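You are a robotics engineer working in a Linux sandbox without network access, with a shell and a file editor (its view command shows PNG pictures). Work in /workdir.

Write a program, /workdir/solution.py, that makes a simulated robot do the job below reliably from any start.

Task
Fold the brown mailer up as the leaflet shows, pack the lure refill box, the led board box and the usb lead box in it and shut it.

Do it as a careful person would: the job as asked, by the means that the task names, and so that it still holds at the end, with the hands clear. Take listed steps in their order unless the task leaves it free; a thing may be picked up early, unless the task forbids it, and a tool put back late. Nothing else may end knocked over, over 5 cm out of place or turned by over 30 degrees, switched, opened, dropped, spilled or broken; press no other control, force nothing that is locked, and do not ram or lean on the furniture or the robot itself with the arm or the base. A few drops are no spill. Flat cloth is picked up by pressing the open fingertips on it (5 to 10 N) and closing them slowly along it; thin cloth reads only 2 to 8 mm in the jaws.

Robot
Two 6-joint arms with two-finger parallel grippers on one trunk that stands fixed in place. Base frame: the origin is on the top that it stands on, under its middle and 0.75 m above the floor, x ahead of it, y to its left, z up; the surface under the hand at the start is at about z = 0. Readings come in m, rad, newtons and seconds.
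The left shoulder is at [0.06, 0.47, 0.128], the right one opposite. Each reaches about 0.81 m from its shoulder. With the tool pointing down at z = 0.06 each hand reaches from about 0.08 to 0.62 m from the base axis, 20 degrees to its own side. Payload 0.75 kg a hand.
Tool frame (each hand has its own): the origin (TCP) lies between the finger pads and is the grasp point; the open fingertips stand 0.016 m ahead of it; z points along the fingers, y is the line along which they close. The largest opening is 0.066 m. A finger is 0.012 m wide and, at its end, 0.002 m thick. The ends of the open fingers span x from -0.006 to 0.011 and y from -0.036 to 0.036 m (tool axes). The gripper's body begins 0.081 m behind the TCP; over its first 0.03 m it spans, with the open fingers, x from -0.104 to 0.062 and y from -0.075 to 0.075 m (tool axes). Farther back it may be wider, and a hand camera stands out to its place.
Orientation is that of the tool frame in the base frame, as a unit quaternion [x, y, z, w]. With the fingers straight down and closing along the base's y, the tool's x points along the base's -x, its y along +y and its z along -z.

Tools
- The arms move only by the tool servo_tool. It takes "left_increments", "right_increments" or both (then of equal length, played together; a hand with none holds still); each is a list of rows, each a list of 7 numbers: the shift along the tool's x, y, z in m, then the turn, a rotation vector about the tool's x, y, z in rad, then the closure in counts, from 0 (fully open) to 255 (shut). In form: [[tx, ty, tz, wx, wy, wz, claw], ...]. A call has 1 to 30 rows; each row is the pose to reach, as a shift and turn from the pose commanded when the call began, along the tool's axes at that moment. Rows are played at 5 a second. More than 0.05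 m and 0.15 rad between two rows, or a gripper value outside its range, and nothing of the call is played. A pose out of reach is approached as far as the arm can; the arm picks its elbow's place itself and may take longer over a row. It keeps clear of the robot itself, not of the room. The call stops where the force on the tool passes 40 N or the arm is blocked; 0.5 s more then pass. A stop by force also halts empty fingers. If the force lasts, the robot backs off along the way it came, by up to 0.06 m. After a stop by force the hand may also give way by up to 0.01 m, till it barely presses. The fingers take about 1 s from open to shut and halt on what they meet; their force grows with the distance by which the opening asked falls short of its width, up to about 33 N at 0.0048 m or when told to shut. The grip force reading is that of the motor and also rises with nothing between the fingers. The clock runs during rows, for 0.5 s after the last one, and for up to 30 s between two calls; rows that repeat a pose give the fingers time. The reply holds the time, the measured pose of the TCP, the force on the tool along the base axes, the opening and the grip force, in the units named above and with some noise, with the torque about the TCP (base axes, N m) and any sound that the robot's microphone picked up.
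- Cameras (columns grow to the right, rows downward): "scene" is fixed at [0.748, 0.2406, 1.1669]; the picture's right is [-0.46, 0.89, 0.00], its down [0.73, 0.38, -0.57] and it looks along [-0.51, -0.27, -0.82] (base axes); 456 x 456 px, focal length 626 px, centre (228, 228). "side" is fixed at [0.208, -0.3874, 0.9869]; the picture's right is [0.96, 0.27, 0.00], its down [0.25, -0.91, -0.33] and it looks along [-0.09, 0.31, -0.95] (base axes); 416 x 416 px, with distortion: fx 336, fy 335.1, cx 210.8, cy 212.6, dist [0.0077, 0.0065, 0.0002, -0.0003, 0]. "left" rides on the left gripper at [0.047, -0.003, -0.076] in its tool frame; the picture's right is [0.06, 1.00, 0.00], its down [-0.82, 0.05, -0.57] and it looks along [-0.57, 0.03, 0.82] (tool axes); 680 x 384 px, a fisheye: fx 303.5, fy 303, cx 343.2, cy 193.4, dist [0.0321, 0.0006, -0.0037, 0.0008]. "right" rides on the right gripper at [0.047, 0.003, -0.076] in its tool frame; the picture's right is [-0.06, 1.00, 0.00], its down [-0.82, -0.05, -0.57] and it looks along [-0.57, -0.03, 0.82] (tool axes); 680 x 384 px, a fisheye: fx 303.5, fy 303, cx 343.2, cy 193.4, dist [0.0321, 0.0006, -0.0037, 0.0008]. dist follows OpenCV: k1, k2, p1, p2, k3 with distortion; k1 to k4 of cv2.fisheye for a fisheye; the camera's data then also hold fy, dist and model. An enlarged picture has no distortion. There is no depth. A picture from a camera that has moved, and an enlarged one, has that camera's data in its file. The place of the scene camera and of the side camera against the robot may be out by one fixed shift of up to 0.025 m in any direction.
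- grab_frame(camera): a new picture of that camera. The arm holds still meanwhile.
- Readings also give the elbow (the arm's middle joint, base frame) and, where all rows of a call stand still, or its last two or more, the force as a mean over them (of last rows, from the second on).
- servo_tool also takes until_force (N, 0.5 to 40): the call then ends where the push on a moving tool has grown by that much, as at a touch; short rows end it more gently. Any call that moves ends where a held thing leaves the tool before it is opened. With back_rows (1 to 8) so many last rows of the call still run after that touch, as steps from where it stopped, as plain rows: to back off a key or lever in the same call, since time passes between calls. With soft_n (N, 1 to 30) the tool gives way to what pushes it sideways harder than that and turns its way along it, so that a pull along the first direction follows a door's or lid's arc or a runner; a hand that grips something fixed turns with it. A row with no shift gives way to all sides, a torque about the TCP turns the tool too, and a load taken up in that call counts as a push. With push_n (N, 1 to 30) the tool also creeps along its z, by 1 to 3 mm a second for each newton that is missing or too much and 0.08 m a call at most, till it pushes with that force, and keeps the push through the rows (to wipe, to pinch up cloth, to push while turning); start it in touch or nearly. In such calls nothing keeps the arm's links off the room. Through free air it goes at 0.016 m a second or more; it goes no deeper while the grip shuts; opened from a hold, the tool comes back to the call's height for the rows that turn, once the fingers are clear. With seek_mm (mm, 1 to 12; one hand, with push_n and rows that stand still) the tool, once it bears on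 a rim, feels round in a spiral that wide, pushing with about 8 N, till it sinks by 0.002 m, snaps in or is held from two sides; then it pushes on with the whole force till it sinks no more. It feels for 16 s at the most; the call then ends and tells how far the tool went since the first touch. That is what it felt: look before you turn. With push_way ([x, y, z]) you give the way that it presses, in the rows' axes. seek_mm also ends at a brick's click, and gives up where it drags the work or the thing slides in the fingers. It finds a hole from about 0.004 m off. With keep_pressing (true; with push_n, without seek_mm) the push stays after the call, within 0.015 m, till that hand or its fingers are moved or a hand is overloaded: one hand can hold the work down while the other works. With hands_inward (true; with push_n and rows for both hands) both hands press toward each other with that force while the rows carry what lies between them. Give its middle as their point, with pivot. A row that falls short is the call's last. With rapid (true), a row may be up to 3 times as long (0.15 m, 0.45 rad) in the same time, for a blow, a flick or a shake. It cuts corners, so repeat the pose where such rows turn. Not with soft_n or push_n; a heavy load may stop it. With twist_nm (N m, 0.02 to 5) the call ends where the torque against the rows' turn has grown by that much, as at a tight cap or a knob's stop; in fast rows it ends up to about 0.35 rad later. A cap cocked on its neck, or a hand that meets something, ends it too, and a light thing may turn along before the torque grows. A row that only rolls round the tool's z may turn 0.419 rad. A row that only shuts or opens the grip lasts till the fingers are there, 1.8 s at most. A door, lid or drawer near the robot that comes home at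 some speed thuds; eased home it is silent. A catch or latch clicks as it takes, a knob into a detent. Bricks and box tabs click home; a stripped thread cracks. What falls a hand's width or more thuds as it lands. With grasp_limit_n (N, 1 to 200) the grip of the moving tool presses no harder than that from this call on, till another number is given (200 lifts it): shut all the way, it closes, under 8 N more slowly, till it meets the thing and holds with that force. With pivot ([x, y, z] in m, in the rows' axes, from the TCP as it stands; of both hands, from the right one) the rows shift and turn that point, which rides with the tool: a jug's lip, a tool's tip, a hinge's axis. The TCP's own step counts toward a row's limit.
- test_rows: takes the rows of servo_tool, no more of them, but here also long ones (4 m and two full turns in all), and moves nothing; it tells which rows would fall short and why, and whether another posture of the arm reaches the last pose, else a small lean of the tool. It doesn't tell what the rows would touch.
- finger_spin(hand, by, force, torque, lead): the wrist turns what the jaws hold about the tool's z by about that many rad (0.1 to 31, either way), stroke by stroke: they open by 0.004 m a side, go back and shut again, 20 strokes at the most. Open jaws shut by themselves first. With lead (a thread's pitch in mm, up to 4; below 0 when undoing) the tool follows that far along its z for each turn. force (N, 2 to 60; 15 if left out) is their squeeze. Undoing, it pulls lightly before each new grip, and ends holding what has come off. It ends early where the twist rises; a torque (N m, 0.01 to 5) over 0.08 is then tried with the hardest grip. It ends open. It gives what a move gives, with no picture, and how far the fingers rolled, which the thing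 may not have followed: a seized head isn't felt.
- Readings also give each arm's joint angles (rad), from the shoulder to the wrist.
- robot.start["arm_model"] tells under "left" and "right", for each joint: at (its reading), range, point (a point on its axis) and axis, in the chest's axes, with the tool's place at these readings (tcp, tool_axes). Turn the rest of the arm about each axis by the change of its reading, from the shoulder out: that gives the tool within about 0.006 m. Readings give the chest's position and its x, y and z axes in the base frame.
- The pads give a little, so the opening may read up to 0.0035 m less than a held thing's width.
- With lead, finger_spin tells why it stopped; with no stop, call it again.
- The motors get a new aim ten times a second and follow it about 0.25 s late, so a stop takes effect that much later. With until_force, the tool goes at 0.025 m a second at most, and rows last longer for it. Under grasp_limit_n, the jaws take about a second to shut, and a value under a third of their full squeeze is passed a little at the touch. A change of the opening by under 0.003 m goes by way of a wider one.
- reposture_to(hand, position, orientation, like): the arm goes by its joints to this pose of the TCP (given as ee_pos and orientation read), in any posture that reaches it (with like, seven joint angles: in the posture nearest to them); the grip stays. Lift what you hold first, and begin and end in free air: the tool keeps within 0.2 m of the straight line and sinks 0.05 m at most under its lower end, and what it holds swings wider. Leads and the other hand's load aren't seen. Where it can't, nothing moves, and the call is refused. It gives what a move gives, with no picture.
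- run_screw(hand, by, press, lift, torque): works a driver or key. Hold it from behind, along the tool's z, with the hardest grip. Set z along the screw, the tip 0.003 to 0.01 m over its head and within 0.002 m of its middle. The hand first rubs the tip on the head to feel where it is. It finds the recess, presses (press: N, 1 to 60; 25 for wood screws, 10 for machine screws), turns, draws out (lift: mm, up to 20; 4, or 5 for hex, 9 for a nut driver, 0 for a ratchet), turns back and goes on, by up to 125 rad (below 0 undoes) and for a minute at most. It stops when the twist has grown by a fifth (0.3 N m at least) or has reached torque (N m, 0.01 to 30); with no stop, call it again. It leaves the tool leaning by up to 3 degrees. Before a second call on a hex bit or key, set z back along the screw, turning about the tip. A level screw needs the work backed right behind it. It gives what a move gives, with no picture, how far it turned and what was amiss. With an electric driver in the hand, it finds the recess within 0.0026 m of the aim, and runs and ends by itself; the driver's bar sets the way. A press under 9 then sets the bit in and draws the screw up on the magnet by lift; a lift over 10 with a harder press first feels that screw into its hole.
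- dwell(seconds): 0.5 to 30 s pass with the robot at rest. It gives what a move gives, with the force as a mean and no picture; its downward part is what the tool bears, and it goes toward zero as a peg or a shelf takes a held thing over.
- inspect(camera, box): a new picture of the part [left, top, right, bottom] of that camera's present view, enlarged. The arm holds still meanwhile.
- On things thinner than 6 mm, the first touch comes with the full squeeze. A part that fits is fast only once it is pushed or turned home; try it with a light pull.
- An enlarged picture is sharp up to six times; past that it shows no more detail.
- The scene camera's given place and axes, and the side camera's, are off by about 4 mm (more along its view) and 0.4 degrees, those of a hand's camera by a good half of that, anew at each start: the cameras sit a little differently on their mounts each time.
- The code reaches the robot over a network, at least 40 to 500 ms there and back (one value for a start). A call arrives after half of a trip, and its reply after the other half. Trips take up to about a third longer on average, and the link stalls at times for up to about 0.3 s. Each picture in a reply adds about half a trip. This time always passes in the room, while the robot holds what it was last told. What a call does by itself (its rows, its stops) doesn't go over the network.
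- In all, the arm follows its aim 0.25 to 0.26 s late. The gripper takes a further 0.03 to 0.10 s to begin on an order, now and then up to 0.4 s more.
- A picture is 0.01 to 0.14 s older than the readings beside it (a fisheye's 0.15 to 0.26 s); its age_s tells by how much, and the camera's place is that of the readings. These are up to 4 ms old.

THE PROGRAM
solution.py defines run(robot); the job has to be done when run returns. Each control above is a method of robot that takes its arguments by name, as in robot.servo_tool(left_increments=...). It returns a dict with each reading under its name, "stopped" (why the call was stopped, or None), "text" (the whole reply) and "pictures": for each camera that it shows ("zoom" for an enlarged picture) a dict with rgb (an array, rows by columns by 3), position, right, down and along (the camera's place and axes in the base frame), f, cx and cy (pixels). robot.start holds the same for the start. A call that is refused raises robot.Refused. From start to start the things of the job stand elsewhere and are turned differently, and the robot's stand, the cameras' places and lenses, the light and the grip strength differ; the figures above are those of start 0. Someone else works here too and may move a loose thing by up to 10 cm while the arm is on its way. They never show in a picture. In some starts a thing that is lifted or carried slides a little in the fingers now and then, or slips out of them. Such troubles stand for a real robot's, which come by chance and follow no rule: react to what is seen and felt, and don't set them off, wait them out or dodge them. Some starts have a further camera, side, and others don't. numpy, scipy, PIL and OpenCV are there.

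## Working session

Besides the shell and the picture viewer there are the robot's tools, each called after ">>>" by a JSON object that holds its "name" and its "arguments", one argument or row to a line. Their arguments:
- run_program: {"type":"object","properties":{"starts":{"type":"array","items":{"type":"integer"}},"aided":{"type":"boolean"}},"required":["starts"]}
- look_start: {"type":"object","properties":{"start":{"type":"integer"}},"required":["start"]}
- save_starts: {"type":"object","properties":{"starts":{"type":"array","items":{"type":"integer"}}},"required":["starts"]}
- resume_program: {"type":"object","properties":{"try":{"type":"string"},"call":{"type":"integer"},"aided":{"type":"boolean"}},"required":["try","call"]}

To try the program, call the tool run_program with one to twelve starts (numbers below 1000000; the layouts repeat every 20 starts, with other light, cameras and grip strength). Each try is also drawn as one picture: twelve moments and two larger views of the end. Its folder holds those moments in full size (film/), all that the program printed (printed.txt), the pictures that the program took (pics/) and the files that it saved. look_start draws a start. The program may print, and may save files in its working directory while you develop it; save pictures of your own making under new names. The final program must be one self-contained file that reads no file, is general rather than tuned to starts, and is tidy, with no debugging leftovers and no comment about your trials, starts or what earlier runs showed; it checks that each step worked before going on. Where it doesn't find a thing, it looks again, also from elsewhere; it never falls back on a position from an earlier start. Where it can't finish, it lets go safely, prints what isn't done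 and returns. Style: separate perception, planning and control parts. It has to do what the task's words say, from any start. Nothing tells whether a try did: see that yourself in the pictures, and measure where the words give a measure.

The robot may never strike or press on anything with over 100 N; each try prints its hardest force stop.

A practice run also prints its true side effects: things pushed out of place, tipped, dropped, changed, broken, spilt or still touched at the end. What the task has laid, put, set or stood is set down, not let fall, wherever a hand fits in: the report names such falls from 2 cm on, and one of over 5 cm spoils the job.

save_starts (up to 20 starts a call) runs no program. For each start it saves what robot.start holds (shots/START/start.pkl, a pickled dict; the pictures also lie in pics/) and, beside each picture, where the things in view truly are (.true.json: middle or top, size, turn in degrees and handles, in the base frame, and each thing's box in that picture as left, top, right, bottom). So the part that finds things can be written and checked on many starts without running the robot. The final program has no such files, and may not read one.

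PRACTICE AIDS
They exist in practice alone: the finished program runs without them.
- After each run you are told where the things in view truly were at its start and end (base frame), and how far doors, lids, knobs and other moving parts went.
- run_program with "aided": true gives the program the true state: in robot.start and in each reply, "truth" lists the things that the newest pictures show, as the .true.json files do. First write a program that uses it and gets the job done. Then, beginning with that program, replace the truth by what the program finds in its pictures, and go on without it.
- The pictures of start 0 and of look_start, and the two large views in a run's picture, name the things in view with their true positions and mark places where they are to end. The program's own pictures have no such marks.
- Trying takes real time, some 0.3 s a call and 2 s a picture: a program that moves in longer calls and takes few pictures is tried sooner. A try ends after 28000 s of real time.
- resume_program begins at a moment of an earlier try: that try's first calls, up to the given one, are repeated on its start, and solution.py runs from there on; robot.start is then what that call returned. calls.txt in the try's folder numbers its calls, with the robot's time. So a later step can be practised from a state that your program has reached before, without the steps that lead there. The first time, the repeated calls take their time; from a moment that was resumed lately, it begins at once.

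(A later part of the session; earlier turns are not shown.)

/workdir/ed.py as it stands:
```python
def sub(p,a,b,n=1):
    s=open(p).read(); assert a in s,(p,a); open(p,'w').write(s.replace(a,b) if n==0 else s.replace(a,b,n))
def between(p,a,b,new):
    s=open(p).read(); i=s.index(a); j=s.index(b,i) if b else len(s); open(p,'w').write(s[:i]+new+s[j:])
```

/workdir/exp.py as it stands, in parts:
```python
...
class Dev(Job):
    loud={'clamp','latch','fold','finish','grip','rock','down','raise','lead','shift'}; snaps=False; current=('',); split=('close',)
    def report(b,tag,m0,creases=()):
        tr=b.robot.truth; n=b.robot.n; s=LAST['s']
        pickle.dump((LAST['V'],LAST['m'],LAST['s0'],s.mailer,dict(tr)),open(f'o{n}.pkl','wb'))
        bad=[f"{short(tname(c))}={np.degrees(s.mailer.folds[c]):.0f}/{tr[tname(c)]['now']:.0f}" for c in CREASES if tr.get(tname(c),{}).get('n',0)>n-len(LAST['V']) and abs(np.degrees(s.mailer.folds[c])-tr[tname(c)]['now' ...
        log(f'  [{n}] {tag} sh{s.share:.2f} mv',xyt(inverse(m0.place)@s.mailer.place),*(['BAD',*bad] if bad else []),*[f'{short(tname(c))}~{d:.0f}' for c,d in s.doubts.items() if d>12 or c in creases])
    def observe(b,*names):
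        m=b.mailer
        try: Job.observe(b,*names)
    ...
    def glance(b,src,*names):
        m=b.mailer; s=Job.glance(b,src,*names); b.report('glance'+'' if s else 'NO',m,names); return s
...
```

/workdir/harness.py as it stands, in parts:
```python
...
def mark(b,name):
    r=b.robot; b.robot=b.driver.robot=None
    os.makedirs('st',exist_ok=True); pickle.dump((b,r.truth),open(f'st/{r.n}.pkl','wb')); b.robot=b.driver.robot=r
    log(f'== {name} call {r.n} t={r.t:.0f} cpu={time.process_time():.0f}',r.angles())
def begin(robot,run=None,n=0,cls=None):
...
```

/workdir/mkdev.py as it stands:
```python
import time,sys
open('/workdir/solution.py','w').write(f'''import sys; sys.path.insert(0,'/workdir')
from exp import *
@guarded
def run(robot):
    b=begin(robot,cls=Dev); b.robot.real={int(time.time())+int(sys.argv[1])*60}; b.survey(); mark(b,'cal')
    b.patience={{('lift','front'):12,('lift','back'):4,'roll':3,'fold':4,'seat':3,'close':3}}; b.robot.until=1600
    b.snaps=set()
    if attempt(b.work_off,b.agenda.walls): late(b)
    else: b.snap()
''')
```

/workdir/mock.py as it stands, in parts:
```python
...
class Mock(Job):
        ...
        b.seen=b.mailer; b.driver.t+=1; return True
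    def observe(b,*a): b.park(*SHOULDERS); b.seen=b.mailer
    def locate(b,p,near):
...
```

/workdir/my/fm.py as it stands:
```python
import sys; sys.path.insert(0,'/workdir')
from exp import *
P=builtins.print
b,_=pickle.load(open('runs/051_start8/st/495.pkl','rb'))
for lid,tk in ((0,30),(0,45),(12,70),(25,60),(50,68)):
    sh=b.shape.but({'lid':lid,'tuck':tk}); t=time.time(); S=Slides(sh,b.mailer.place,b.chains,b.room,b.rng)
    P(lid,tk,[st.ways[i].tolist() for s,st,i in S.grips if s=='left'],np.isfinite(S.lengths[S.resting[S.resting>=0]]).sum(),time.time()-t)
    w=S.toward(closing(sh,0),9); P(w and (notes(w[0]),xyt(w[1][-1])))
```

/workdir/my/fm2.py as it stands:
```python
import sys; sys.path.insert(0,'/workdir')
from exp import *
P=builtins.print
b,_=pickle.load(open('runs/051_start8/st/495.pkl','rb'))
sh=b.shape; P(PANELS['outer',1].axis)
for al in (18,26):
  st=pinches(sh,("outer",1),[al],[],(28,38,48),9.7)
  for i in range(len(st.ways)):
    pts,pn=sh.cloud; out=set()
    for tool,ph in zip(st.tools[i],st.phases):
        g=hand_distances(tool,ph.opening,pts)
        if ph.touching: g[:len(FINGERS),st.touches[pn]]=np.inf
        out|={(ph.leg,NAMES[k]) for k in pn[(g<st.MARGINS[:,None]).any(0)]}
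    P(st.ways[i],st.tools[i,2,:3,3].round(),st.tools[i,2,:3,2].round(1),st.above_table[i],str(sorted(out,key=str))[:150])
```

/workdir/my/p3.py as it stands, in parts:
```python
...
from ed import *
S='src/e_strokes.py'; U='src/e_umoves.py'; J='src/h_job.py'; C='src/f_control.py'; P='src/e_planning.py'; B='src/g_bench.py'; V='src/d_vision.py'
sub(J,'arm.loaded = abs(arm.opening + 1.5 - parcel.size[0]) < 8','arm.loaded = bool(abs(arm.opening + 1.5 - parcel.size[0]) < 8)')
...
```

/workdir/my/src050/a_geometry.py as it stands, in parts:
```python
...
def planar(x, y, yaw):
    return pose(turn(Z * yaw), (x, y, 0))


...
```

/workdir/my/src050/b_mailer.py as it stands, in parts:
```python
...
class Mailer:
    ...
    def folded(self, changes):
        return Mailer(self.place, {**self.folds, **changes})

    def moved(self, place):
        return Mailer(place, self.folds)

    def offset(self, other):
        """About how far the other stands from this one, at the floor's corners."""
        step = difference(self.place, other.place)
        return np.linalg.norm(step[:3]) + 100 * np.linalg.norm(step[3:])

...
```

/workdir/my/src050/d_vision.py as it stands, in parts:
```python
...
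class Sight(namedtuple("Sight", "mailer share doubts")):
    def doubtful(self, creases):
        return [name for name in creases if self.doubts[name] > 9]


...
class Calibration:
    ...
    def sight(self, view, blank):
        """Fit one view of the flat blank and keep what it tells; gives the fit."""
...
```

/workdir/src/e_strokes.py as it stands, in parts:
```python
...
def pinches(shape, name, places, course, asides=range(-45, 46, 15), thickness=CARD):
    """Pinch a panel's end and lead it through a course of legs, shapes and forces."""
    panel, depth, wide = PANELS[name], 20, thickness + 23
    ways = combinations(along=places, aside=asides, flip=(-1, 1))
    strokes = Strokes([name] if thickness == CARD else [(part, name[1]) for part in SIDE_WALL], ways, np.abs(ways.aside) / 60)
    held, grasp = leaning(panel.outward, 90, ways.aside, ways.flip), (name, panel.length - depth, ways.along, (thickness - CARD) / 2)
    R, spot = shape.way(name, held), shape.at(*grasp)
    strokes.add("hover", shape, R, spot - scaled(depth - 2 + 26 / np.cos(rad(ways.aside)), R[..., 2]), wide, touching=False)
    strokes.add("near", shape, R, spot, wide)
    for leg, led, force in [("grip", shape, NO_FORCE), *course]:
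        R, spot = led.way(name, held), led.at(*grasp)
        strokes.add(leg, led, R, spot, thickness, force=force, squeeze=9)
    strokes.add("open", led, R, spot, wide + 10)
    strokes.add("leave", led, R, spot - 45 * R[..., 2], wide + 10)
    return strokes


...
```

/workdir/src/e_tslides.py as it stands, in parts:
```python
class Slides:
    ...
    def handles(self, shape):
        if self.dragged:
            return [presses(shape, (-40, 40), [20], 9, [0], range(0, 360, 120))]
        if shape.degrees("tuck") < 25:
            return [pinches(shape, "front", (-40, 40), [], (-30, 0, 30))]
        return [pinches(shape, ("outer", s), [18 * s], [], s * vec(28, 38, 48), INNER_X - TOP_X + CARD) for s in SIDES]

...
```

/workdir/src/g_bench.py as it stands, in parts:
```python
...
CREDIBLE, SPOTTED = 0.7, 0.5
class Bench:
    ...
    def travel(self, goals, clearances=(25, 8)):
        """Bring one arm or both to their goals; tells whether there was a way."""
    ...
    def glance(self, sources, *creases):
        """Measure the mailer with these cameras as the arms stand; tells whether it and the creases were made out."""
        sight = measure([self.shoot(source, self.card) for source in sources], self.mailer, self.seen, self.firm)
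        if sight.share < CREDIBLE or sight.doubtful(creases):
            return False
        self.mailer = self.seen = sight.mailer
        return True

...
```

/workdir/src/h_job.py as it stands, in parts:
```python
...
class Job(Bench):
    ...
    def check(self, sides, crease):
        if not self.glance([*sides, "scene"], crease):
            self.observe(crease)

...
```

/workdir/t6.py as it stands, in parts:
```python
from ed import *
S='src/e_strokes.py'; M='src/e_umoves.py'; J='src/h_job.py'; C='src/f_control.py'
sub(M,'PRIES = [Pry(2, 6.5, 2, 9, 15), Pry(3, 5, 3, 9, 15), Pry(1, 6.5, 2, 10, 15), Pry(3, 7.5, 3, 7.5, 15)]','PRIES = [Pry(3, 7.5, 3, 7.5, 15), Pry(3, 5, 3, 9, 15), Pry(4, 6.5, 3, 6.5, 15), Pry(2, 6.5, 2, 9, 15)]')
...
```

```bash
cd /workdir; python3 - <<'E'
from ed import *
sub('src/e_strokes.py','PANELS[name], 20, thickness + 23','PANELS[name], 23 - thickness, thickness + 23')
sub('src/g_bench.py','if sight.share < CREDIBLE or sight.doubtful(creases):','if sight.share < CREDIBLE - 0.1 * (self.mailer.offset(sight.mailer) < 6) or sight.doubtful(creases):')
E
sed -i 's/for al in (18,26)/for al in (10,17,24)/; s/(28,38,48)/(32,40,48)/' my/fm2.py; python3 my/fm2.py | cut -c1-120
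```

```text
[ 0. -1.  0.]
(10, 32, -1) [ 90. -17.  66.] [-0.   0.5 -0.8] True [('grip', 'tuck'), ('near', 'tuck'), ('open', 'tuck')]
(10, 32, 1) [ 90. -20.  64.] [-0.   0.5 -0.8] True [('grip', ('wing', 1)), ('near', ('wing', 1)), ('open', ('wing', 1))]
(10, 40, -1) [ 90. -19.  65.] [-0.   0.6 -0.8] True []
(10, 40, 1) [ 90. -22.  63.] [-0.   0.6 -0.8] True []
(10, 48, -1) [ 90. -21.  63.] [-0.   0.7 -0.7] True [('grip', 'front'), ('near', 'front'), ('open', 'front')]
(10, 48, 1) [ 90. -23.  61.] [-0.   0.7 -0.7] True [('grip', 'front'), ('near', 'front'), ('open', 'front')]
(17, 32, -1) [ 90. -24.  66.] [-0.   0.5 -0.8] True [('grip', 'tuck'), ('near', 'tuck'), ('open', 'tuck')]
(17, 32, 1) [ 90. -27.  64.] [-0.   0.5 -0.8] True [('grip', ('wing', 1)), ('near', ('wing', 1)), ('open', ('wing', 1))]
(17, 40, -1) [ 90. -26.  65.] [-0.   0.6 -0.8] True []
(17, 40, 1) [ 90. -29.  63.] [-0.   0.6 -0.8] True [('grip', 'front'), ('near', 'front'), ('open', 'front')]
(17, 48, -1) [ 90. -28.  63.] [-0.   0.7 -0.7] True [('grip', 'front'), ('near', 'front'), ('open', 'front')]
(17, 48, 1) [ 90. -30.  61.] [-0.   0.7 -0.7] True [('grip', 'front'), ('near', 'front'), ('open', 'front')]
(24, 32, -1) [ 90. -31.  66.] [-0.   0.5 -0.8] True [('grip', 'tuck'), ('near', 'tuck'), ('open', 'tuck')]
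(24, 32, 1) [ 90. -34.  64.] [-0.   0.5 -0.8] True []
(24, 40, -1) [ 90. -33.  65.] [-0.   0.6 -0.8] True [('grip', 'front'), ('near', 'front'), ('open', 'front')]
(24, 40, 1) [ 90. -36.  63.] [-0.   0.6 -0.8] True [('grip', 'front'), ('near', 'front'), ('open', 'front')]
(24, 48, -1) [ 90. -35.  63.] [-0.   0.7 -0.7] True [('grip', 'front'), ('near', 'front'), ('open', 'front')]
(24, 48, 1) [ 90. -37.  61.] [-0.   0.7 -0.7] True [('grip', 'front'), ('near', 'front'), ('open', 'front')]
```

```bash
cd /workdir; python3 - <<'E'
from ed import *
sub('src/e_tslides.py','[18 * s], [], s * vec(28, 38, 48),','s * vec(2, 10), [], s * vec(40, 45),')
sub('exp.py',"split=('close',)","split=()")
sub('harness.py',"cpu={time.process_time():.0f}'","cpu={time.process_time():.0f} @{time.strftime(\"%H:%M:%S\")}'")
sub('mock.py',"    def observe(b,*a)","""    def check(b,sides,crease):
        if os.environ.get('N'):
            r=b.noise; f={c:a+rad(r.normal(0,2)) for c,a in b.mailer.folds.items() if c==crease and c not in b.firm and .2<a and not(c=='lid')}
            b.mailer=b.mailer.moved(b.mailer.place@planar(*r.normal(0,(3,4,.025)))).folded(f)
        b.glance()
    noise=np.random.default_rng(int(os.environ.get('N',0)))
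    def observe(b,*a)""")
E
timeout 300 python3 my/fm.py; N=1 timeout 200 python3 mock.py 8; python3 mkdev.py 70
(sleep 60; for i in 1 2 3 4 5 6; do top -bn1 | head -14 | tail -8; sleep 120; done) > my/top.txt 2>&1 &
(N=1 nice -n 19 python3 mock.py 0 1 2 3 4 5 6 7 9 10 11 12 13 14 15 16 17 18 19 > my/mockA.txt 2>&1 &)
```

```text
0 30 [(-2.0, -40.0, 1), (-10.0, -40.0, -1), (-10.0, -40.0, 1), (-2.0, -45.0, -1), (-2.0, -45.0, 1), (2.0, 40.0, -1), (10.0, 40.0, -1), (10.0, 40.0, 1), (2.0, 45.0, -1), (2.0, 45.0, 1)] 14186 3.1506340503692627
('R:alo=-2,asi=-45,fli=1', array([ 363.7, -119. ,   63.1]))
0 45 [(-10.0, -40.0, -1), (-10.0, -40.0, 1), (-2.0, -45.0, -1), (-2.0, -45.0, 1), (10.0, 40.0, -1), (10.0, 40.0, 1), (2.0, 45.0, -1), (2.0, 45.0, 1)] 14072 1.779759168624878
('R:alo=-2,asi=-45,fli=1', array([383.7, -19. ,  73.1]))
12 70 [(-10.0, -40.0, -1), (-2.0, -45.0, -1), (10.0, 40.0, 1), (2.0, 45.0, 1)] 13909 1.016498327255249
('R:alo=-10,asi=-40,fli=-1', array([363.7, -79. ,  73.1]))
25 60 [] 1 0.19374299049377441
None
50 68 [] 1 0.1703641414642334
None
8 ok [410.6  92.3 108.1] slides 6 sim 685 cpu 24 0.2 0.2 0.6 0.0 0.7 1.7 1.6 0.8 0.8 0.9 0.9 0.5 1.5 0.2 |3| 0.0 0.0 0.0 |4| 0.9 0.1 1.0 0.2
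```

>>> {"name": "run_program", "arguments": {
  "starts": [0,2,5,11],
  "aided": true
}}

```text
start 0: the program ran to its end; ended at 376 s after 215 calls; force stops 4, the hardest at 43 N; side effects: none; picture: runs/052_start0/film.png
truly, at the start (base frame, m): brown mailer middle [0.086, -0.189, 0.002], turned 33.0 degrees; lure refill box middle [0.309, 0.133, 0.02], turned 112.0 degrees; brown mailer inside top [0.084, -0.186, 0.003], turned 33.0 degrees; led board box middle [0.23, 0.095, 0.02], turned 116.0 degrees; usb lead box middle [0.151, 0.057, 0.021], turned 119.0 degrees; spares board middle [0.23, 0.095, 0.006], turned 116.0 degrees; brown mailer right inner wall middle [0.249, -0.083, 0.002], turned to 0.0 degrees (shut 90.0, open 0.0); brown mailer right wall top middle [0.22, -0.102, 0.002], turned to 0.0 degrees (shut 90.0, open 0.0); brown mailer right front ear middle [0.23, -0.199, 0.002], turned to -0.0 degrees (shut 90.0, open 0.0); brown mailer right outer wall middle [0.191, -0.121, 0.002], turned to -0.0 degrees (shut 90.0, open 0.0); brown mailer right back ear middle [0.135, -0.054, 0.002], turned to 0.0 degrees (shut 90.0, open 0.0); brown mailer right lid wing middle [0.079, 0.015, 0.002], turned to 0.0 degrees (shut 90.0, open 0.0); brown mailer front wall middle [0.134, -0.263, 0.002], turned to 0.0 degrees (shut 90.0, open 0.0); brown mailer back wall middle [0.038, -0.116, 0.002], turned to -0.0 degrees (shut 90.0, open 0.0); brown mailer left front ear middle [0.037, -0.325, 0.002], turned to -0.0 degrees (shut 90.0, open 0.0); brown mailer lid middle [-0.009, -0.043, 0.002], turned to -0.0 degrees (shut 90.0, open 0.0)
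truly, at the end (base frame, m): brown mailer middle [0.248, -0.148, 0.002], turned -2.0 degrees; lure refill box middle [0.301, 0.148, 0.02], turned 98.0 degrees; brown mailer inside top [0.248, -0.144, 0.003], turned -2.0 degrees; led board box middle [0.215, 0.131, 0.02], turned 101.0 degrees; usb lead box middle [0.129, 0.112, 0.021], turned 105.0 degrees; brown mailer right inner wall middle [0.442, -0.155, 0.002], turned to -0.2 degrees (shut 90.0, open 0.0); brown mailer right wall top middle [0.408, -0.154, 0.002], turned to 0.2 degrees (shut 90.0, open 0.0); brown mailer right outer wall middle [0.373, -0.153, 0.002], turned to -0.0 degrees (shut 90.0, open 0.0); brown mailer left lid wing middle [0.145, -0.1, 0.119], turned to 0.8 degrees (shut 90.0, open 0.0); brown mailer right front ear middle [0.361, -0.22, 0.03], turned to -0.1 degrees (shut 90.0, open 0.0); brown mailer right back ear middle [0.363, -0.087, 0.032], turned to -26.6 degrees (shut 90.0, open 0.0); brown mailer right lid wing middle [0.355, -0.108, 0.119], turned to 0.7 degrees (shut 90.0, open 0.0); brown mailer left back ear middle [0.138, -0.079, 0.032], turned to -26.4 degrees (shut 90.0, open 0.0); brown mailer lid middle [0.25, -0.104, 0.119], turned to 5.0 degrees (shut 90.0, open 0.0); brown mailer tuck flap middle [0.249, -0.116, 0.201], turned to 0.7 degrees (shut 90.0, open 0.0); brown mailer back wall middle [0.25, -0.094, 0.033], turned to 93.4 degrees (shut 90.0, open 0.0)
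truly, parts that move: brown mailer right inner wall turns from 90 (shut) to 0 (open) degrees: 0 at the start, -0.2 to 1 on the way, -0.2 at the end; brown mailer right wall top turns from 90 (shut) to 0 (open) degrees: 0 at the start, -0.4 to 0.9 on the way, 0.2 at the end; brown mailer right front ear turns from 90 (shut) to 0 (open) degrees: -0 at the start, -0.1 to 0.6 on the way, -0.1 at the end; brown mailer right outer wall turns from 90 (shut) to 0 (open) degrees: -0 at the start, -0.1 to 0.7 on the way, -0 at the end; brown mailer right back ear turns from 90 (shut) to 0 (open) degrees: 0 at the start, -50.7 to 1.7 on the way, -26.6 at the end; brown mailer right lid wing turns from 90 (shut) to 0 (open) degrees: 0 at the start, 0 to 2.3 on the way, 0.7 at the end; brown mailer front wall turns from 90 (shut) to 0 (open) degrees: 0 at the start, 0 to 127.6 on the way, 73.7 at the end; brown mailer back wall turns from 90 (shut) to 0 (open) degrees: -0 at the start, -0.4 to 153.8 on the way, 93.4 at the end

start 2: the program ran to its end; ended at 621 s after 280 calls; force stops 0; side effects: none; picture: runs/052_start2/film.png
truly, at the start (base frame, m): brown mailer middle [0.231, 0.008, 0.002], turned -130.0 degrees; lure refill box middle [0.451, -0.34, 0.02], turned 81.0 degrees; brown mailer inside top [0.234, 0.006, 0.003], turned -130.0 degrees; led board box middle [0.363, -0.331, 0.02], turned 84.0 degrees; usb lead box middle [0.276, -0.323, 0.021], turned 88.0 degrees; spares board middle [0.363, -0.331, 0.006], turned 84.0 degrees; brown mailer left inner wall middle [0.355, 0.158, 0.002], turned to 0.0 degrees (shut 90.0, open 0.0); brown mailer right lid wing middle [0.299, -0.184, 0.002], turned to 0.0 degrees (shut 90.0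, open 0.0); brown mailer left wall top middle [0.333, 0.131, 0.002], turned to 0.0 degrees (shut 90.0, open 0.0); brown mailer left front ear middle [0.238, 0.152, 0.002], turned to -0.0 degrees (shut 90.0, open 0.0); brown mailer tuck flap middle [0.429, -0.156, 0.002], turned to -0.0 degrees (shut 90.0, open 0.0); brown mailer left outer wall middle [0.311, 0.104, 0.002], turned to -0.0 degrees (shut 90.0, open 0.0); brown mailer right back ear middle [0.225, -0.136, 0.002], turned to 0.0 degrees (shut 90.0, open 0.0); brown mailer lid middle [0.366, -0.103, 0.002], turned to -0.0 degrees (shut 90.0, open 0.0)
truly, at the end (base frame, m): brown mailer middle [0.338, -0.01, 0.002], turned 93.0 degrees; lure refill box middle [0.451, -0.34, 0.02], turned 81.0 degrees; brown mailer inside top [0.334, -0.01, 0.003], turned 93.0 degrees; led board box middle [0.363, -0.331, 0.02], turned 84.0 degrees; usb lead box middle [0.276, -0.323, 0.021], turned 88.0 degrees; brown mailer right wall top middle [0.333, 0.08, 0.065], turned to 79.7 degrees (shut 90.0, open 0.0); brown mailer right outer wall middle [0.333, 0.083, 0.033], turned to 89.6 degrees (shut 90.0, open 0.0); brown mailer right inner wall middle [0.333, 0.076, 0.035], turned to 99.6 degrees (shut 90.0, open 0.0); brown mailer right lid wing middle [0.269, 0.091, 0.12], turned to 1.0 degrees (shut 90.0, open 0.0); brown mailer right front ear middle [0.367, 0.082, 0.033], turned to 89.5 degrees (shut 90.0, open 0.0); brown mailer right back ear middle [0.3, 0.078, 0.033], turned to 89.5 degrees (shut 90.0, open 0.0); brown mailer lid middle [0.274, -0.014, 0.119], turned to -0.3 degrees (shut 90.0, open 0.0); brown mailer front wall middle [0.397, -0.007, 0.033], turned to 86.2 degrees (shut 90.0, open 0.0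); brown mailer back wall middle [0.28, -0.013, 0.033], turned to 86.4 degrees (shut 90.0, open 0.0); brown mailer tuck flap middle [0.268, -0.014, 0.202], turned to 0.0 degrees (shut 90.0, open 0.0); brown mailer left lid wing middle [0.298, -0.108, 0.121], turned to 55.8 degrees (shut 90.0, open 0.0)
truly, parts that move: brown mailer left inner wall turns from 90 (shut) to 0 (open) degrees: 0 at the start, -0.1 to 0.6 on the way, 0.3 at the end; brown mailer right lid wing turns from 90 (shut) to 0 (open) degrees: 0 at the start, 0 to 1.2 on the way, 1 at the end; brown mailer left wall top turns from 90 (shut) to 0 (open) degrees: 0 at the start, -0.1 to 1.2 on the way, 0.6 at the end; brown mailer left front ear turns from 90 (shut) to 0 (open) degrees: -0 at the start, -17.8 to 3 on the way, -0 at the end; brown mailer tuck flap turns from 90 (shut) to 0 (open) degrees: -0 at the start, -0 to -0 on the way, 0 at the end; brown mailer left outer wall turns from 90 (shut) to 0 (open) degrees: -0 at the start, -1.5 to 1.6 on the way, 0.6 at the end; brown mailer right back ear turns from 90 (shut) to 0 (open) degrees: 0 at the start, -39.1 to 165.5 on the way, 89.5 at the end; brown mailer lid turns from 90 (shut) to 0 (open) degrees: -0 at the start, -3.7 to 8.1 on the way, -0.3 at the end

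start 5: the program ran to its end; ended at 716 s after 400 calls; force stops 3, the hardest at 43 N; side effects: none; picture: runs/052_start5/film.png
truly, at the start (base frame, m): brown mailer middle [0.111, -0.163, 0.002], turned 71.0 degrees; lure refill box middle [0.407, 0.157, 0.02], turned 166.0 degrees; brown mailer inside top [0.107, -0.162, 0.003], turned 71.0 degrees; led board box middle [0.391, 0.07, 0.02], turned 170.0 degrees; usb lead box middle [0.375, -0.016, 0.021], turned 173.0 degrees; spares board middle [0.391, 0.07, 0.006], turned 170.0 degrees; brown mailer front wall middle [0.193, -0.192, 0.002], turned to 0.0 degrees (shut 90.0, open 0.0); brown mailer right front ear middle [0.23, -0.084, 0.002], turned to -0.0 degrees (shut 90.0, open 0.0); brown mailer right inner wall middle [0.175, 0.02, 0.002], turned to 0.0 degrees (shut 90.0, open 0.0); brown mailer left front ear middle [0.154, -0.301, 0.002], turned to -0.0 degrees (shut 90.0, open 0.0); brown mailer right wall top middle [0.163, -0.013, 0.002], turned to 0.0 degrees (shut 90.0, open 0.0); brown mailer right outer wall middle [0.152, -0.045, 0.002], turned to -0.0 degrees (shut 90.0, open 0.0); brown mailer left outer wall middle [0.069, -0.281, 0.002], turned to -0.0 degrees (shut 90.0, open 0.0); brown mailer left wall top middle [0.058, -0.314, 0.002], turned to 0.0 degrees (shut 90.0, open 0.0); brown mailer right back ear middle [0.067, -0.026, 0.002], turned to 0.0 degrees (shut 90.0, open 0.0); brown mailer left inner wall middle [0.047, -0.347, 0.002], turned to 0.0 degrees (shut 90.0, open 0.0)
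truly, at the end (base frame, m): brown mailer middle [0.24, -0.185, 0.002], turned 138.0 degrees; lure refill box middle [0.407, 0.157, 0.02], turned 166.0 degrees; brown mailer inside top [0.237, -0.188, 0.003], turned 138.0 degrees; led board box middle [0.391, 0.07, 0.02], turned 170.0 degrees; usb lead box middle [0.375, -0.016, 0.021], turned 173.0 degrees; brown mailer right front ear middle [0.194, -0.064, 0.031], turned to -1.1 degrees (shut 90.0, open 0.0); brown mailer left front ear middle [0.363, -0.219, 0.032], turned to 7.9 degrees (shut 90.0, open 0.0); brown mailer right wall top middle [0.121, -0.079, 0.002], turned to 0.0 degrees (shut 90.0, open 0.0); brown mailer right outer wall middle [0.147, -0.102, 0.002], turned to 0.0 degrees (shut 90.0, open 0.0); brown mailer right inner wall middle [0.095, -0.056, 0.002], turned to 0.0 degrees (shut 90.0, open 0.0); brown mailer left outer wall middle [0.334, -0.268, 0.002], turned to 0.0 degrees (shut 90.0, open 0.0); brown mailer right back ear middle [0.108, -0.162, 0.029], turned to -10.8 degrees (shut 90.0, open 0.0); brown mailer left wall top middle [0.36, -0.291, 0.002], turned to -0.1 degrees (shut 90.0, open 0.0); brown mailer left back ear middle [0.28, -0.277, 0.038], turned to 88.4 degrees (shut 90.0, open 0.0); brown mailer left inner wall middle [0.385, -0.314, 0.001], turned to -0.1 degrees (shut 90.0, open 0.0); brown mailer front wall middle [0.28, -0.141, 0.033], turned to 84.4 degrees (shut 90.0, open 0.0)
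truly, parts that move: brown mailer front wall turns from 90 (shut) to 0 (open) degrees: 0 at the start, 0 to 142.1 on the way, 84.4 at the end; brown mailer right front ear turns from 90 (shut) to 0 (open) degrees: -0 at the start, -15 to 0.5 on the way, -1.1 at the end; brown mailer right inner wall turns from 90 (shut) to 0 (open) degrees: 0 at the start, -1.1 to 1.4 on the way, 0 at the end; brown mailer left front ear turns from 90 (shut) to 0 (open) degrees: -0 at the start, -15 to 7.9 on the way, 7.9 at the end; brown mailer right wall top turns from 90 (shut) to 0 (open) degrees: 0 at the start, -0.3 to 1.7 on the way, 0 at the end; brown mailer right outer wall turns from 90 (shut) to 0 (open) degrees: -0 at the start, -8.7 to 2.4 on the way, 0 at the end; brown mailer left outer wall turns from 90 (shut) to 0 (open) degrees: -0 at the start, -0 to 0.8 on the way, 0 at the end; brown mailer left wall top turns from 90 (shut) to 0 (open) degrees: 0 at the start, -0.1 to 0 on the way, -0.1 at the end

start 11: the program ran to its end; ended at 899 s after 444 calls; force stops 0; side effects: none; picture: runs/052_start11/film.png
truly, at the start (base frame, m): brown mailer middle [0.242, 0.095, 0.002], turned -63.0 degrees; lure refill box middle [0.35, -0.252, 0.02], turned 128.0 degrees; brown mailer inside top [0.246, 0.097, 0.003], turned -63.0 degrees; led board box middle [0.284, -0.311, 0.02], turned 132.0 degrees; usb lead box middle [0.218, -0.37, 0.021], turned 135.0 degrees; brown mailer left lid wing middle [0.349, 0.268, 0.002], turned to 0.0 degrees (shut 90.0, open 0.0); spares board middle [0.284, -0.311, 0.006], turned 132.0 degrees; brown mailer left back ear middle [0.267, 0.237, 0.002], turned to 0.0 degrees (shut 90.0, open 0.0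); brown mailer tuck flap middle [0.471, 0.212, 0.002], turned to -0.0 degrees (shut 90.0, open 0.0); brown mailer lid middle [0.397, 0.174, 0.002], turned to -0.0 degrees (shut 90.0, open 0.0); brown mailer left inner wall middle [0.153, 0.267, 0.002], turned to 0.0 degrees (shut 90.0, open 0.0); brown mailer right inner wall middle [0.331, -0.078, 0.002], turned to 0.0 degrees (shut 90.0, open 0.0); brown mailer left wall top middle [0.169, 0.237, 0.002], turned to 0.0 degrees (shut 90.0, open 0.0); brown mailer left outer wall middle [0.185, 0.206, 0.002], turned to -0.0 degrees (shut 90.0, open 0.0); brown mailer right wall top middle [0.315, -0.047, 0.002], turned to 0.0 degrees (shut 90.0, open 0.0); brown mailer back wall middle [0.32, 0.135, 0.002], turned to -0.0 degrees (shut 90.0, open 0.0)
truly, at the end (base frame, m): brown mailer middle [0.436, -0.053, 0.002], turned 73.0 degrees; lure refill box middle [0.431, -0.051, 0.011], turned -17.0 degrees; brown mailer inside top [0.432, -0.051, 0.003], turned 73.0 degrees; led board box middle [0.428, -0.05, 0.027], turned 163.0 degrees; usb lead box middle [0.433, -0.052, 0.044], turned 163.0 degrees; spares board middle [0.284, -0.311, 0.006], turned 132.0 degrees
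truly, parts that move: brown mailer left lid wing turns from 90 (shut) to 0 (open) degrees: 0 at the start, -1.2 to 162.2 on the way, 95.7 at the end; brown mailer left back ear turns from 90 (shut) to 0 (open) degrees: 0 at the start, -40 to 161.6 on the way, 89.5 at the end; brown mailer tuck flap turns from 90 (shut) to 0 (open) degrees: -0 at the start, -0.5 to 124.6 on the way, 88.3 at the end; brown mailer lid turns from 90 (shut) to 0 (open) degrees: -0 at the start, -2.7 to 91.3 on the way, 91.3 at the end; brown mailer left inner wall turns from 90 (shut) to 0 (open) degrees: 0 at the start, -0.1 to 109.4 on the way, 98.2 at the end; brown mailer right inner wall turns from 90 (shut) to 0 (open) degrees: 0 at the start, -0.1 to 110.2 on the way, 98.6 at the end; brown mailer left wall top turns from 90 (shut) to 0 (open) degrees: 0 at the start, -0.6 to 98.7 on the way, 81 at the end; brown mailer left outer wall turns from 90 (shut) to 0 (open) degrees: -0 at the start, -0.1 to 90.4 on the way, 89.6 at the end
```

```bash
cd /workdir; head -24 my/top.txt | cut -c1-90; cut -c1-170 my/mockA.txt; for s in 0 2 5 11; do grep -o "t=[0-9]* cpu=[0-9]* @[0-9:]*" runs/052_start$s/out.txt | sed -n '1p;$p' | paste -s; done
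```

```text
  PID USER      PR  NI    VIRT    RES    SHR S  %CPU  %MEM     TIME+ COMMAND
 3459 agent     39  19  525812 213560  57436 R  97.9   5.2   0:59.93 python3.13
    1 root      10 -10   65180  13024  10052 S   0.0   0.3   0:34.99 process_a+
    2 root      20   0       0      0      0 S   0.0   0.0   0:00.00 kthreadd
    3 root      20   0       0      0      0 S   0.0   0.0   0:00.00 pool_work+
    4 root       0 -20       0      0      0 I   0.0   0.0   0:00.00 kworker/R+
    5 root       0 -20       0      0      0 I   0.0   0.0   0:00.00 kworker/R+
    6 root       0 -20       0      0      0 I   0.0   0.0   0:00.00 kworker/R+
  PID USER      PR  NI    VIRT    RES    SHR S  %CPU  %MEM     TIME+ COMMAND
 3459 agent     39  19  565680 253300  57436 R 100.0   6.2   2:54.41 python3.13
 3490 agent     20   0  619380 196132  60688 R  98.2   4.8   0:12.96 python3.13
    1 root      10 -10   70460  17088  10052 S   0.0   0.4   0:35.63 process_a+
    2 root      20   0       0      0      0 S   0.0   0.0   0:00.00 kthreadd
    3 root      20   0       0      0      0 S   0.0   0.0   0:00.00 pool_work+
    4 root       0 -20       0      0      0 I   0.0   0.0   0:00.00 kworker/R+
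    5 root       0 -20       0      0      0 I   0.0   0.0   0:00.00 kworker/R+
  PID USER      PR  NI    VIRT    RES    SHR S  %CPU  %MEM     TIME+ COMMAND
 3459 agent     39  19  591452 279076  57436 R  98.3   6.8   4:49.30 python3.13
 2244 root      20   0       0      0      0 I   4.9   0.0   0:16.69 kdamond.0
    1 root      10 -10   70476  17108  10052 S   0.0   0.4   0:36.23 process_a+
    2 root      20   0       0      0      0 S   0.0   0.0   0:00.00 kthreadd
    3 root      20   0       0      0      0 S   0.0   0.0   0:00.00 pool_work+
    4 root       0 -20       0      0      0 I   0.0   0.0   0:00.00 kworker/R+
    5 root       0 -20       0      0      0 I   0.0   0.0   0:00.00 kworker/R+
0 ok [ 215.2 -192.4  -22.2] slides 10 sim 787 cpu 23 0.8 0.8 0.9 0.4 1.0 2.3 1.7 1.4 0.9 1.8 1.0 0.5 0.6 2.4 |7| 0.2 0.0 0.0 |8| 0.1 0.1 0.8 1.8
   OUT OF RANGE right
   OUT OF RANGE left
1 ok [146.5  15.7 -99.4] slides 10 sim 787 cpu 29 0.1 0.1 0.2 0.0 1.1 1.7 1.8 1.2 0.9 2.3 1.6 0.8 0.3 0.6 |7| 0.0 0.0 0.0 |8| 0.1 0.1 0.8 0.9
2 ok [326.  -25.9 128.6] slides 7 sim 707 cpu 30 0.6 0.0 0.0 0.0 0.8 1.4 1.3 0.9 0.6 0.9 0.7 0.5 1.3 0.6 |6| 0.1 0.1 0.1 |6| 1.3 0.1 0.7 1.4
3 ok [332.2  42.1  91.5] slides 10 sim 782 cpu 37 1.2 1.1 1.1 0.0 1.0 1.5 1.5 0.8 1.1 1.0 1.2 0.5 1.0 0.7 |7| 0.0 0.0 0.0 |8| 0.1 0.1 1.5 1.6
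4 ok [291.2  -0.5 124.9] slides 6 sim 712 cpu 32 0.3 0.4 0.4 0.4 0.8 1.5 1.4 1.3 0.7 1.7 1.2 0.6 0.8 0.4 |5| 0.0 0.0 0.0 |6| 0.1 1.6 0.7 1.1
   OUT OF RANGE left
5 ok [ 154.8    5.  -101.3] slides 9 sim 766 cpu 27 0.0 0.4 0.4 0.0 1.9 1.8 1.4 1.2 0.7 2.3 1.4 1.4 0.5 0.7 |6| 0.0 0.0 0.0 |7| 0.2 0.1 0.7 1.2
6 ok [ 217.6 -158.8  -23.6] slides 10 sim 823 cpu 33 0.0 0.5 0.5 0.2 0.8 2.5 1.3 1.4 0.9 3.3 0.6 1.6 1.4 0.8 1.6 |7| 0.0 0.0 0.0 |8| 0.1 0.1 0.1 0.7 2.0
7 ok [287.9 -91.   82. ] slides 11 sim 786 cpu 31 1.9 1.6 1.7 1.1 0.9 1.9 1.8 1.1 0.8 1.7 1.6 1.0 0.5 1.4 |8| 0.0 0.0 0.0 |9| 0.2 0.1 0.7 1.8
9 ok [270.2  18.   57.6] slides 8 sim 718 cpu 29 1.8 1.2 0.1 0.0 0.7 1.7 1.5 1.2 0.6 0.9 0.6 0.5 0.4 0.8 |6| 0.0 0.0 0.0 |8| 0.6 1.9 0.7 1.0
10 ok [ 231.4 -164.7  -30.2] slides 7 sim 739 cpu 22 0.9 1.6 1.0 1.0 0.9 2.2 1.3 2.2 0.8 0.9 0.7 0.5 1.0 0.5 |5| 1.0 1.0 1.0 |5| 1.0 0.1 0.5 1.8
11 ok [345.3 -18.4 125. ] slides 6 sim 684 cpu 25 0.0 0.0 0.0 0.0 1.2 1.8 1.7 1.4 1.1 0.9 0.7 0.6 0.6 0.3 |4| 0.0 0.0 0.0 |5| 0.7 0.1 0.7 1.4
12 ok [260.4  37.2 121.4] slides 7 sim 722 cpu 28 0.7 0.3 0.2 0.0 0.8 1.6 1.4 0.9 0.7 0.9 0.6 0.5 1.2 1.8 |5| 0.0 0.0 0.0 |6| 1.8 0.3 0.7 1.0
13 ok [ 271.6 -103.1   57. ] slides 8 sim 729 cpu 25 1.7 1.5 1.9 1.3 0.7 1.8 1.9 0.9 0.6 1.5 1.5 1.0 0.4 1.9 |6| 0.0 0.0 0.0 |7| 0.1 0.1 0.7 1.1
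14 ok [199.5  21.5 141.5] slides 7 sim 694 cpu 23 0.5 0.2 0.1 0.0 0.9 1.5 1.3 2.5 1.5 0.9 0.7 0.6 0.4 1.5 |6| 0.0 0.0 0.0 |6| 0.4 0.1 0.7 1.8
15 ok [214.5 -23.8  51.5] slides 9 sim 751 cpu 27 2.0 1.9 1.8 1.2 0.7 1.5 1.3 1.1 0.6 1.4 0.7 0.9 0.9 0.9 |6| 0.0 0.0 0.0 |7| 0.1 0.1 0.7 1.1
16 ok [341.1 -12.5 123.6] slides 8 sim 735 cpu 29 0.1 0.0 0.0 0.0 0.7 1.4 1.3 0.9 0.6 1.0 0.7 0.5 1.3 0.7 |7| 0.4 0.4 0.4 |7| 1.6 0.1 0.8 1.2
17 ok [329.   55.5 119.3] slides 7 sim 698 cpu 22 0.7 0.3 0.3 0.0 1.6 1.6 1.4 2.3 1.0 0.9 0.8 0.5 0.1 0.7 |5| 0.0 0.0 0.0 |6| 0.6 0.1 0.7 0.5
18 ok [366.7  -4.5  73.2] slides 9 sim 729 cpu 29 0.7 0.5 0.4 0.1 0.7 1.4 1.4 1.9 0.6 1.3 0.6 0.7 1.0 0.5 |5| 0.0 0.0 0.0 |6| 0.1 0.2 1.7 0.3
19 ok [328.   12.  122.8] slides 7 sim 718 cpu 22 0.7 0.4 0.4 0.6 1.1 1.4 1.3 1.2 0.6 0.9 0.7 0.6 0.4 0.8 |5| 0.0 0.0 0.0 |6| 0.3 0.1 0.7 0.7
t=65 cpu=16 @13:03:12	t=371 cpu=50 @13:14:08
t=86 cpu=16 @13:03:31	t=616 cpu=65 @13:18:41
t=65 cpu=15 @13:03:10	t=714 cpu=92 @13:22:17
t=79 cpu=14 @13:03:25	t=898 cpu=80 @13:26:36
```

```bash
cd /workdir; cat > sm <<'E'
#!/bin/bash
grep -E "^ plan|^ slide|TEXT|FAILED|no travel|STOPPED|^==|Error$X" runs/$1_start$2/out.txt | sed -E 's/^== .*call ([0-9]+) (t=[0-9]+) [^|]*\|([^|]*)\| \[([-0-9]*), ([-0-9]*), [0-9]*\](.*)$/ =\1 \2\3@\4,\5\6/; s/\(the readings.*//; s/; the commanded.*//; s/ t0$//; s/\?//g; s/stopped in row ([0-9]+) \((.)[a-z]* hand\): the force on the tool passed its limit at/r\1 \2 F/; s/stopped in row.*left the tool/parted/; s/ err \[0. 0. 0.\].*//; s/[a-z]{3}=//g; s/ [0-9]+s$//; s/no travel.*/NT/' | tr -d "'()" | paste -sd' ' | sed 's/ plan /\n/g; s/ slide/\n slide/g; s/  */ /g' | cut -c1-${W:-260}
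E
./sm 052 0; ./sm 052 2; ./sm 052 5
```

```text
 =42 t=65 @86,-189 33 
 slide R:x=-40,y=20,0,0,120 [ 86. -191. 32.9] -> [ 66. -191. 32.9] 2 
lift, front 1.01 R:-62,-16,-1 =63 t=102 FW=15 @66,-172 32 
lift, front 1.04 R:-62,-16,-1 =72 t=114 FW=30 @68,-171 32 
lift, front 1.88 R:62,0,-1 TEXT 78 [parted TEXT 80 [r2 r F 42 N [80] back+open+leave STOPPED r tip [-61.1 -71.5 19.9] =83 t=128 FW=51 @70,-171 32 
 slide R:-40,0,-1 [ 67.6 -169.4 31.6] -> [ 167.6 -189.4 51.6] 6 
lift, front 0.91 R:-30,-16,-1 =95 t=149 FW=66 @75,-171 32 
overfold, front 0.28 R:-45,0,-1 TEXT 100 [r20 r F 40 N [100] fold STOPPED r tip [ 45.9 -34.3 9.3] TEXT 101 [r5 r F 40 N =103 t=163 FW=93 RBE=2 @73,-160 32 
 slide R:40,0,-1 [ 71.8 -160.1 32. ] -> [ 131.8 -120.1 -158. ] 18 
 slide R:40,0,-1 [ 55.4 -156.8 27.3] -> [ 155.4 -116.8 -162.7] 19 
lift, back 0.99 R:135,46,90,0,0 L:60,0,-1 =141 t=234 BW=37 FW=76 @148,-114 -165 
 slide R:40,0,1 [ 147.1 -119.6 -164.7] -> [ 267.1 -219.6 -104.7] 7 
overfold, back 2.13 R:45,48,90,0,0 L:x=-158,y=0,180,40,180 TEXT 161 [r13 r F 43 N [161] fold STOPPED r tip [58.9 11.1 45.2] =173 t=279 BW=69 FW=74 L=6 @198,-199 -134 
 slide R:40,0,1 [ 196.8 -202.3 -134.2] -> [ 256.8 -142.3 -4.2] 16 
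overfold, back 1.3 L:150,48,180,0,0 R:x=158,y=0,330,40,180 =196 t=332 BW=90 FW=74 LBE=-17 L=6 RBE=-17 @248,-146 -3 
overfold, back 1.3 L:150,48,225,0,0 R:x=158,y=0,330,40,180 =214 t=371 BW=93 FW=74 LBE=-26 L=5 RBE=-27 @248,-148 -2 FAILED Trouble"the arms cannot get at the mailer to fold back ear, -1"
 =44 t=86 @231,8 -130 
lift, front 0.05 R:-30,0,1 =54 t=114 FW=10 @254,-6 -130 
lift, front 0.0 R:-30,0,1 =63 t=128 FW=29 @256,-8 -129 
lift, front 0.0 R:-30,0,1 TEXT 69 [parted =73 t=144 FW=48 @260,-10 -129 
lift, front 0.0 R:-30,0,1 =83 t=163 FW=67 @263,-11 -129 
overfold, front 0.0 R:-45,0,1 =92 t=191 FW=86 LFE=-4 RFE=-4 @268,-12 -129 
 slide L:-40,0,-1 [ 269.7 -14. -128.7] -> [209.7 6. -78.7] 6 
lift, back 0.87 L:135,52,225,0,0 R:30,0,1 =118 t=250 BW=41 FW=86 LFE=-4 RFE=-4 @203,-5 -81 
 slide L:-40,0,-1 [205.9 -5.3 -81.1] -> [265.9 54.7 -61.1] 4 
overfold, back 1.42 L:120,68,270,0.25,0 R:x=158,y=0,0,40,0 =142 t=308 BW=89 FW=86 LBE=-18 LFE=-4 RBE=-18 RFE=-4 @261,58 -61 
 slide L:40,0,1 [263.5 55.8 -60.7] -> [303.5 15.8 119.3] 19 
fold, back ear, -1 1.41 R:180,51,135,0.3,20 L:x=150,y=-20,240,16,0 =166 t=367 BW=70 FW=79 LBE=86 LFE=-4 LLW=56 L=-4 RBE=-18 RFE=-4 @299,16 119 
 slide R:40,30,-1 [301.5 16.5 118.5] -> [321.5 -3.5 48.5] 8 
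fold, back ear, 1 1.26 L:30,58,180,0.45,20 R:x=-150,y=0,270,16,180 =188 t=416 BW=74 FW=78 LBE=86 LFE=-4 LLW=56 RBE=90 RFE=-4 @318,0 50 
fold, front ear, -1 0.69 R:90,0,-1 L:x=150,y=20,330,0,0 =201 t=443 BW=74 FW=86 LBE=86 LFE=3 LLW=56 RBE=90 RFE=-4 @296,11 43 
 slide R:40,0,-1 [298.3 10.4 42.4] -> [258.3 10.4 82.4] 5 
fold, front ear, 1 1.91 R:105,0,-1 L:x=-125,y=0,210,0,0 NT TEXT 216 [the left forearm leant on something, up to 6 N] TEXT 221 [the left forearm leant on something, up to 5 N] =224 t=498 BW=74 FW=70 LBE=86 LLW=56 RBE=90 RFE=94 @294,15 42 
right, back 0.72 R:165,38,135,0,0 L:x=120,y=-20,330,16,90 NT =239 t=530 BW=90 FW=70 LBE=86 LLW=56 RBE=90 RFE=94 @294,15 42 
 slide R:-40,0,-1 [295.8 13.5 41.9] -> [ 155.8 -146.5 81.9] 9 
 slide R:40,30,1 [ 157.1 -147. 81.6] -> [337.1 -7. 91.6] 11 
roll, inner, 1 0.58 L:0,10,1 R:45,12,1 TEXT 274 [heard: click, click] =279 t=616 BW=86 FW=86 LBE=86 LLW=56 RBE=90 RFE=90 RIW=100 ROW=90 RWT=80 @338,-10 93 FAILED Trouble"the arms cannot get at the mailer to fold front ear, -1"
 =42 t=65 @111,-163 71 
lift, front 0.0 R:-30,0,-1 =59 t=95 @85,-157 70 
lift, front 1.23 R:62,0,-1 TEXT 68 [r3 r F 43 N [68] raise STOPPED r tip [-64.6 -76.6 1.5] =71 t=113 @74,-154 67 
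lift, front 0.68 R:62,-16,-1 TEXT 76 [r10 r F 40 N [76] set STOPPED r tip [-61. -88.8 1.4] =79 t=122 @72,-153 67 
lift, front 1.43 R:62,0,-1 =90 t=145 @64,-151 66 
 slide R:x=-40,y=20,0,0,0 [ 65.1 -150.6 66.5] -> [ 125.1 -150.6 66.5] 4 
lift, front 0.39 R:30,0,-1 =108 t=179 @91,-145 68 
lift, front 0.44 R:62,-16,-1 =121 t=205 FW=14 @75,-137 67 
 slide R:x=-40,y=20,0,0,120 [ 75.8 -137.4 67.5] -> [ 115.8 -137.4 67.5] 3 
lift, front 0.32 R:30,0,-1 
lift, front 0.23 R:30,0,-1 =140 t=232 FW=30 @101,-142 69 
lift, front 0.29 R:30,0,-1 
lift, front 0.49 R:30,0,-1 
lift, front 0.13 R:30,0,-1 TEXT 150 [r10 r F 40 N [150] fold STOPPED r tip [-28.9 -74.6 16.3] =153 t=247 FW=37 @99,-140 69 
 slide R:x=-40,y=20,0,0,240 [ 98.6 -139.1 69.3] -> [ 158.6 -159.1 69.3] 4 
lift, front 0.29 R:30,0,-1 TEXT 167 [parted =171 t=276 FW=66 @118,-150 71 
overfold, front 0.0 R:0,0,-1 =181 t=304 FW=84 @114,-149 71 
 slide R:40,0,-1 [ 112.7 -146. 71.4] -> [ 292.7 -146. 171.4] 13 
lift, back 2.29 R:135,52,90,0,0 L:-30,-24,-1 
 slide R:40,0,-1 [ 297. -157.3 171.3] -> [ 297. -137.3 161.3] 2 
lift, back 1.82 R:135,52,315,0,0 L:-30,-24,-1 
lift, back 2.01 R:135,52,315,0,0 L:-30,-24,-1 =240 t=404 BW=38 FW=84 @288,-135 162 
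 slide R:40,30,1 [ 289.7 -130.9 162.4] -> [ 149.7 -110.9 -117.6] 17 
 slide R:-40,0,1 [ 145. -113.6 -117.7] -> [ 265. -193.6 -17.7] 11 
overfold, back 2.12 L:165,48,135,0,0 R:x=158,y=0,330,40,180 =284 t=493 BW=80 FW=83 @247,-217 -11 
overfold, back 1.48 L:150,48,225,0,0 R:x=158,y=0,330,40,180 =302 t=530 BW=86 FW=83 LBE=-11 RBE=-11 @247,-221 -9 
 slide R:-40,0,-1 [ 248. -219.6 -9. ] -> [ 248. -179.6 141. ] 20 
fold, back ear, -1 1.21 R:165,51,90,0.3,0 L:x=150,y=0,270,16,0 =332 t=583 BW=70 FW=82 LBE=88 RBE=-11 @245,-186 140 
fold, front ear, -1 0.72 R:90,0,-1 L:x=150,y=-20,90,0,180 =350 t=618 BW=70 FW=84 LBE=88 LFE=6 RBE=-11 @245,-185 140 
fold, front ear, -1 0.71 R:90,0,-1 L:x=150,y=-20,90,0,180 =368 t=653 BW=71 FW=84 LBE=88 LFE=8 RBE=-11 @243,-184 139 
fold, front ear, -1 0.71 R:90,0,-1 L:x=150,y=-20,90,0,180 =386 t=688 BW=71 FW=84 LBE=88 LFE=8 RBE=-11 @241,-185 139 
fold, front ear, -1 0.7 R:90,0,-1 L:x=150,y=-20,90,0,180 =399 t=714 BW=72 FW=84 LBE=88 LFE=8 RBE=-11 @240,-185 138 FAILED Troubledev: stuck
```

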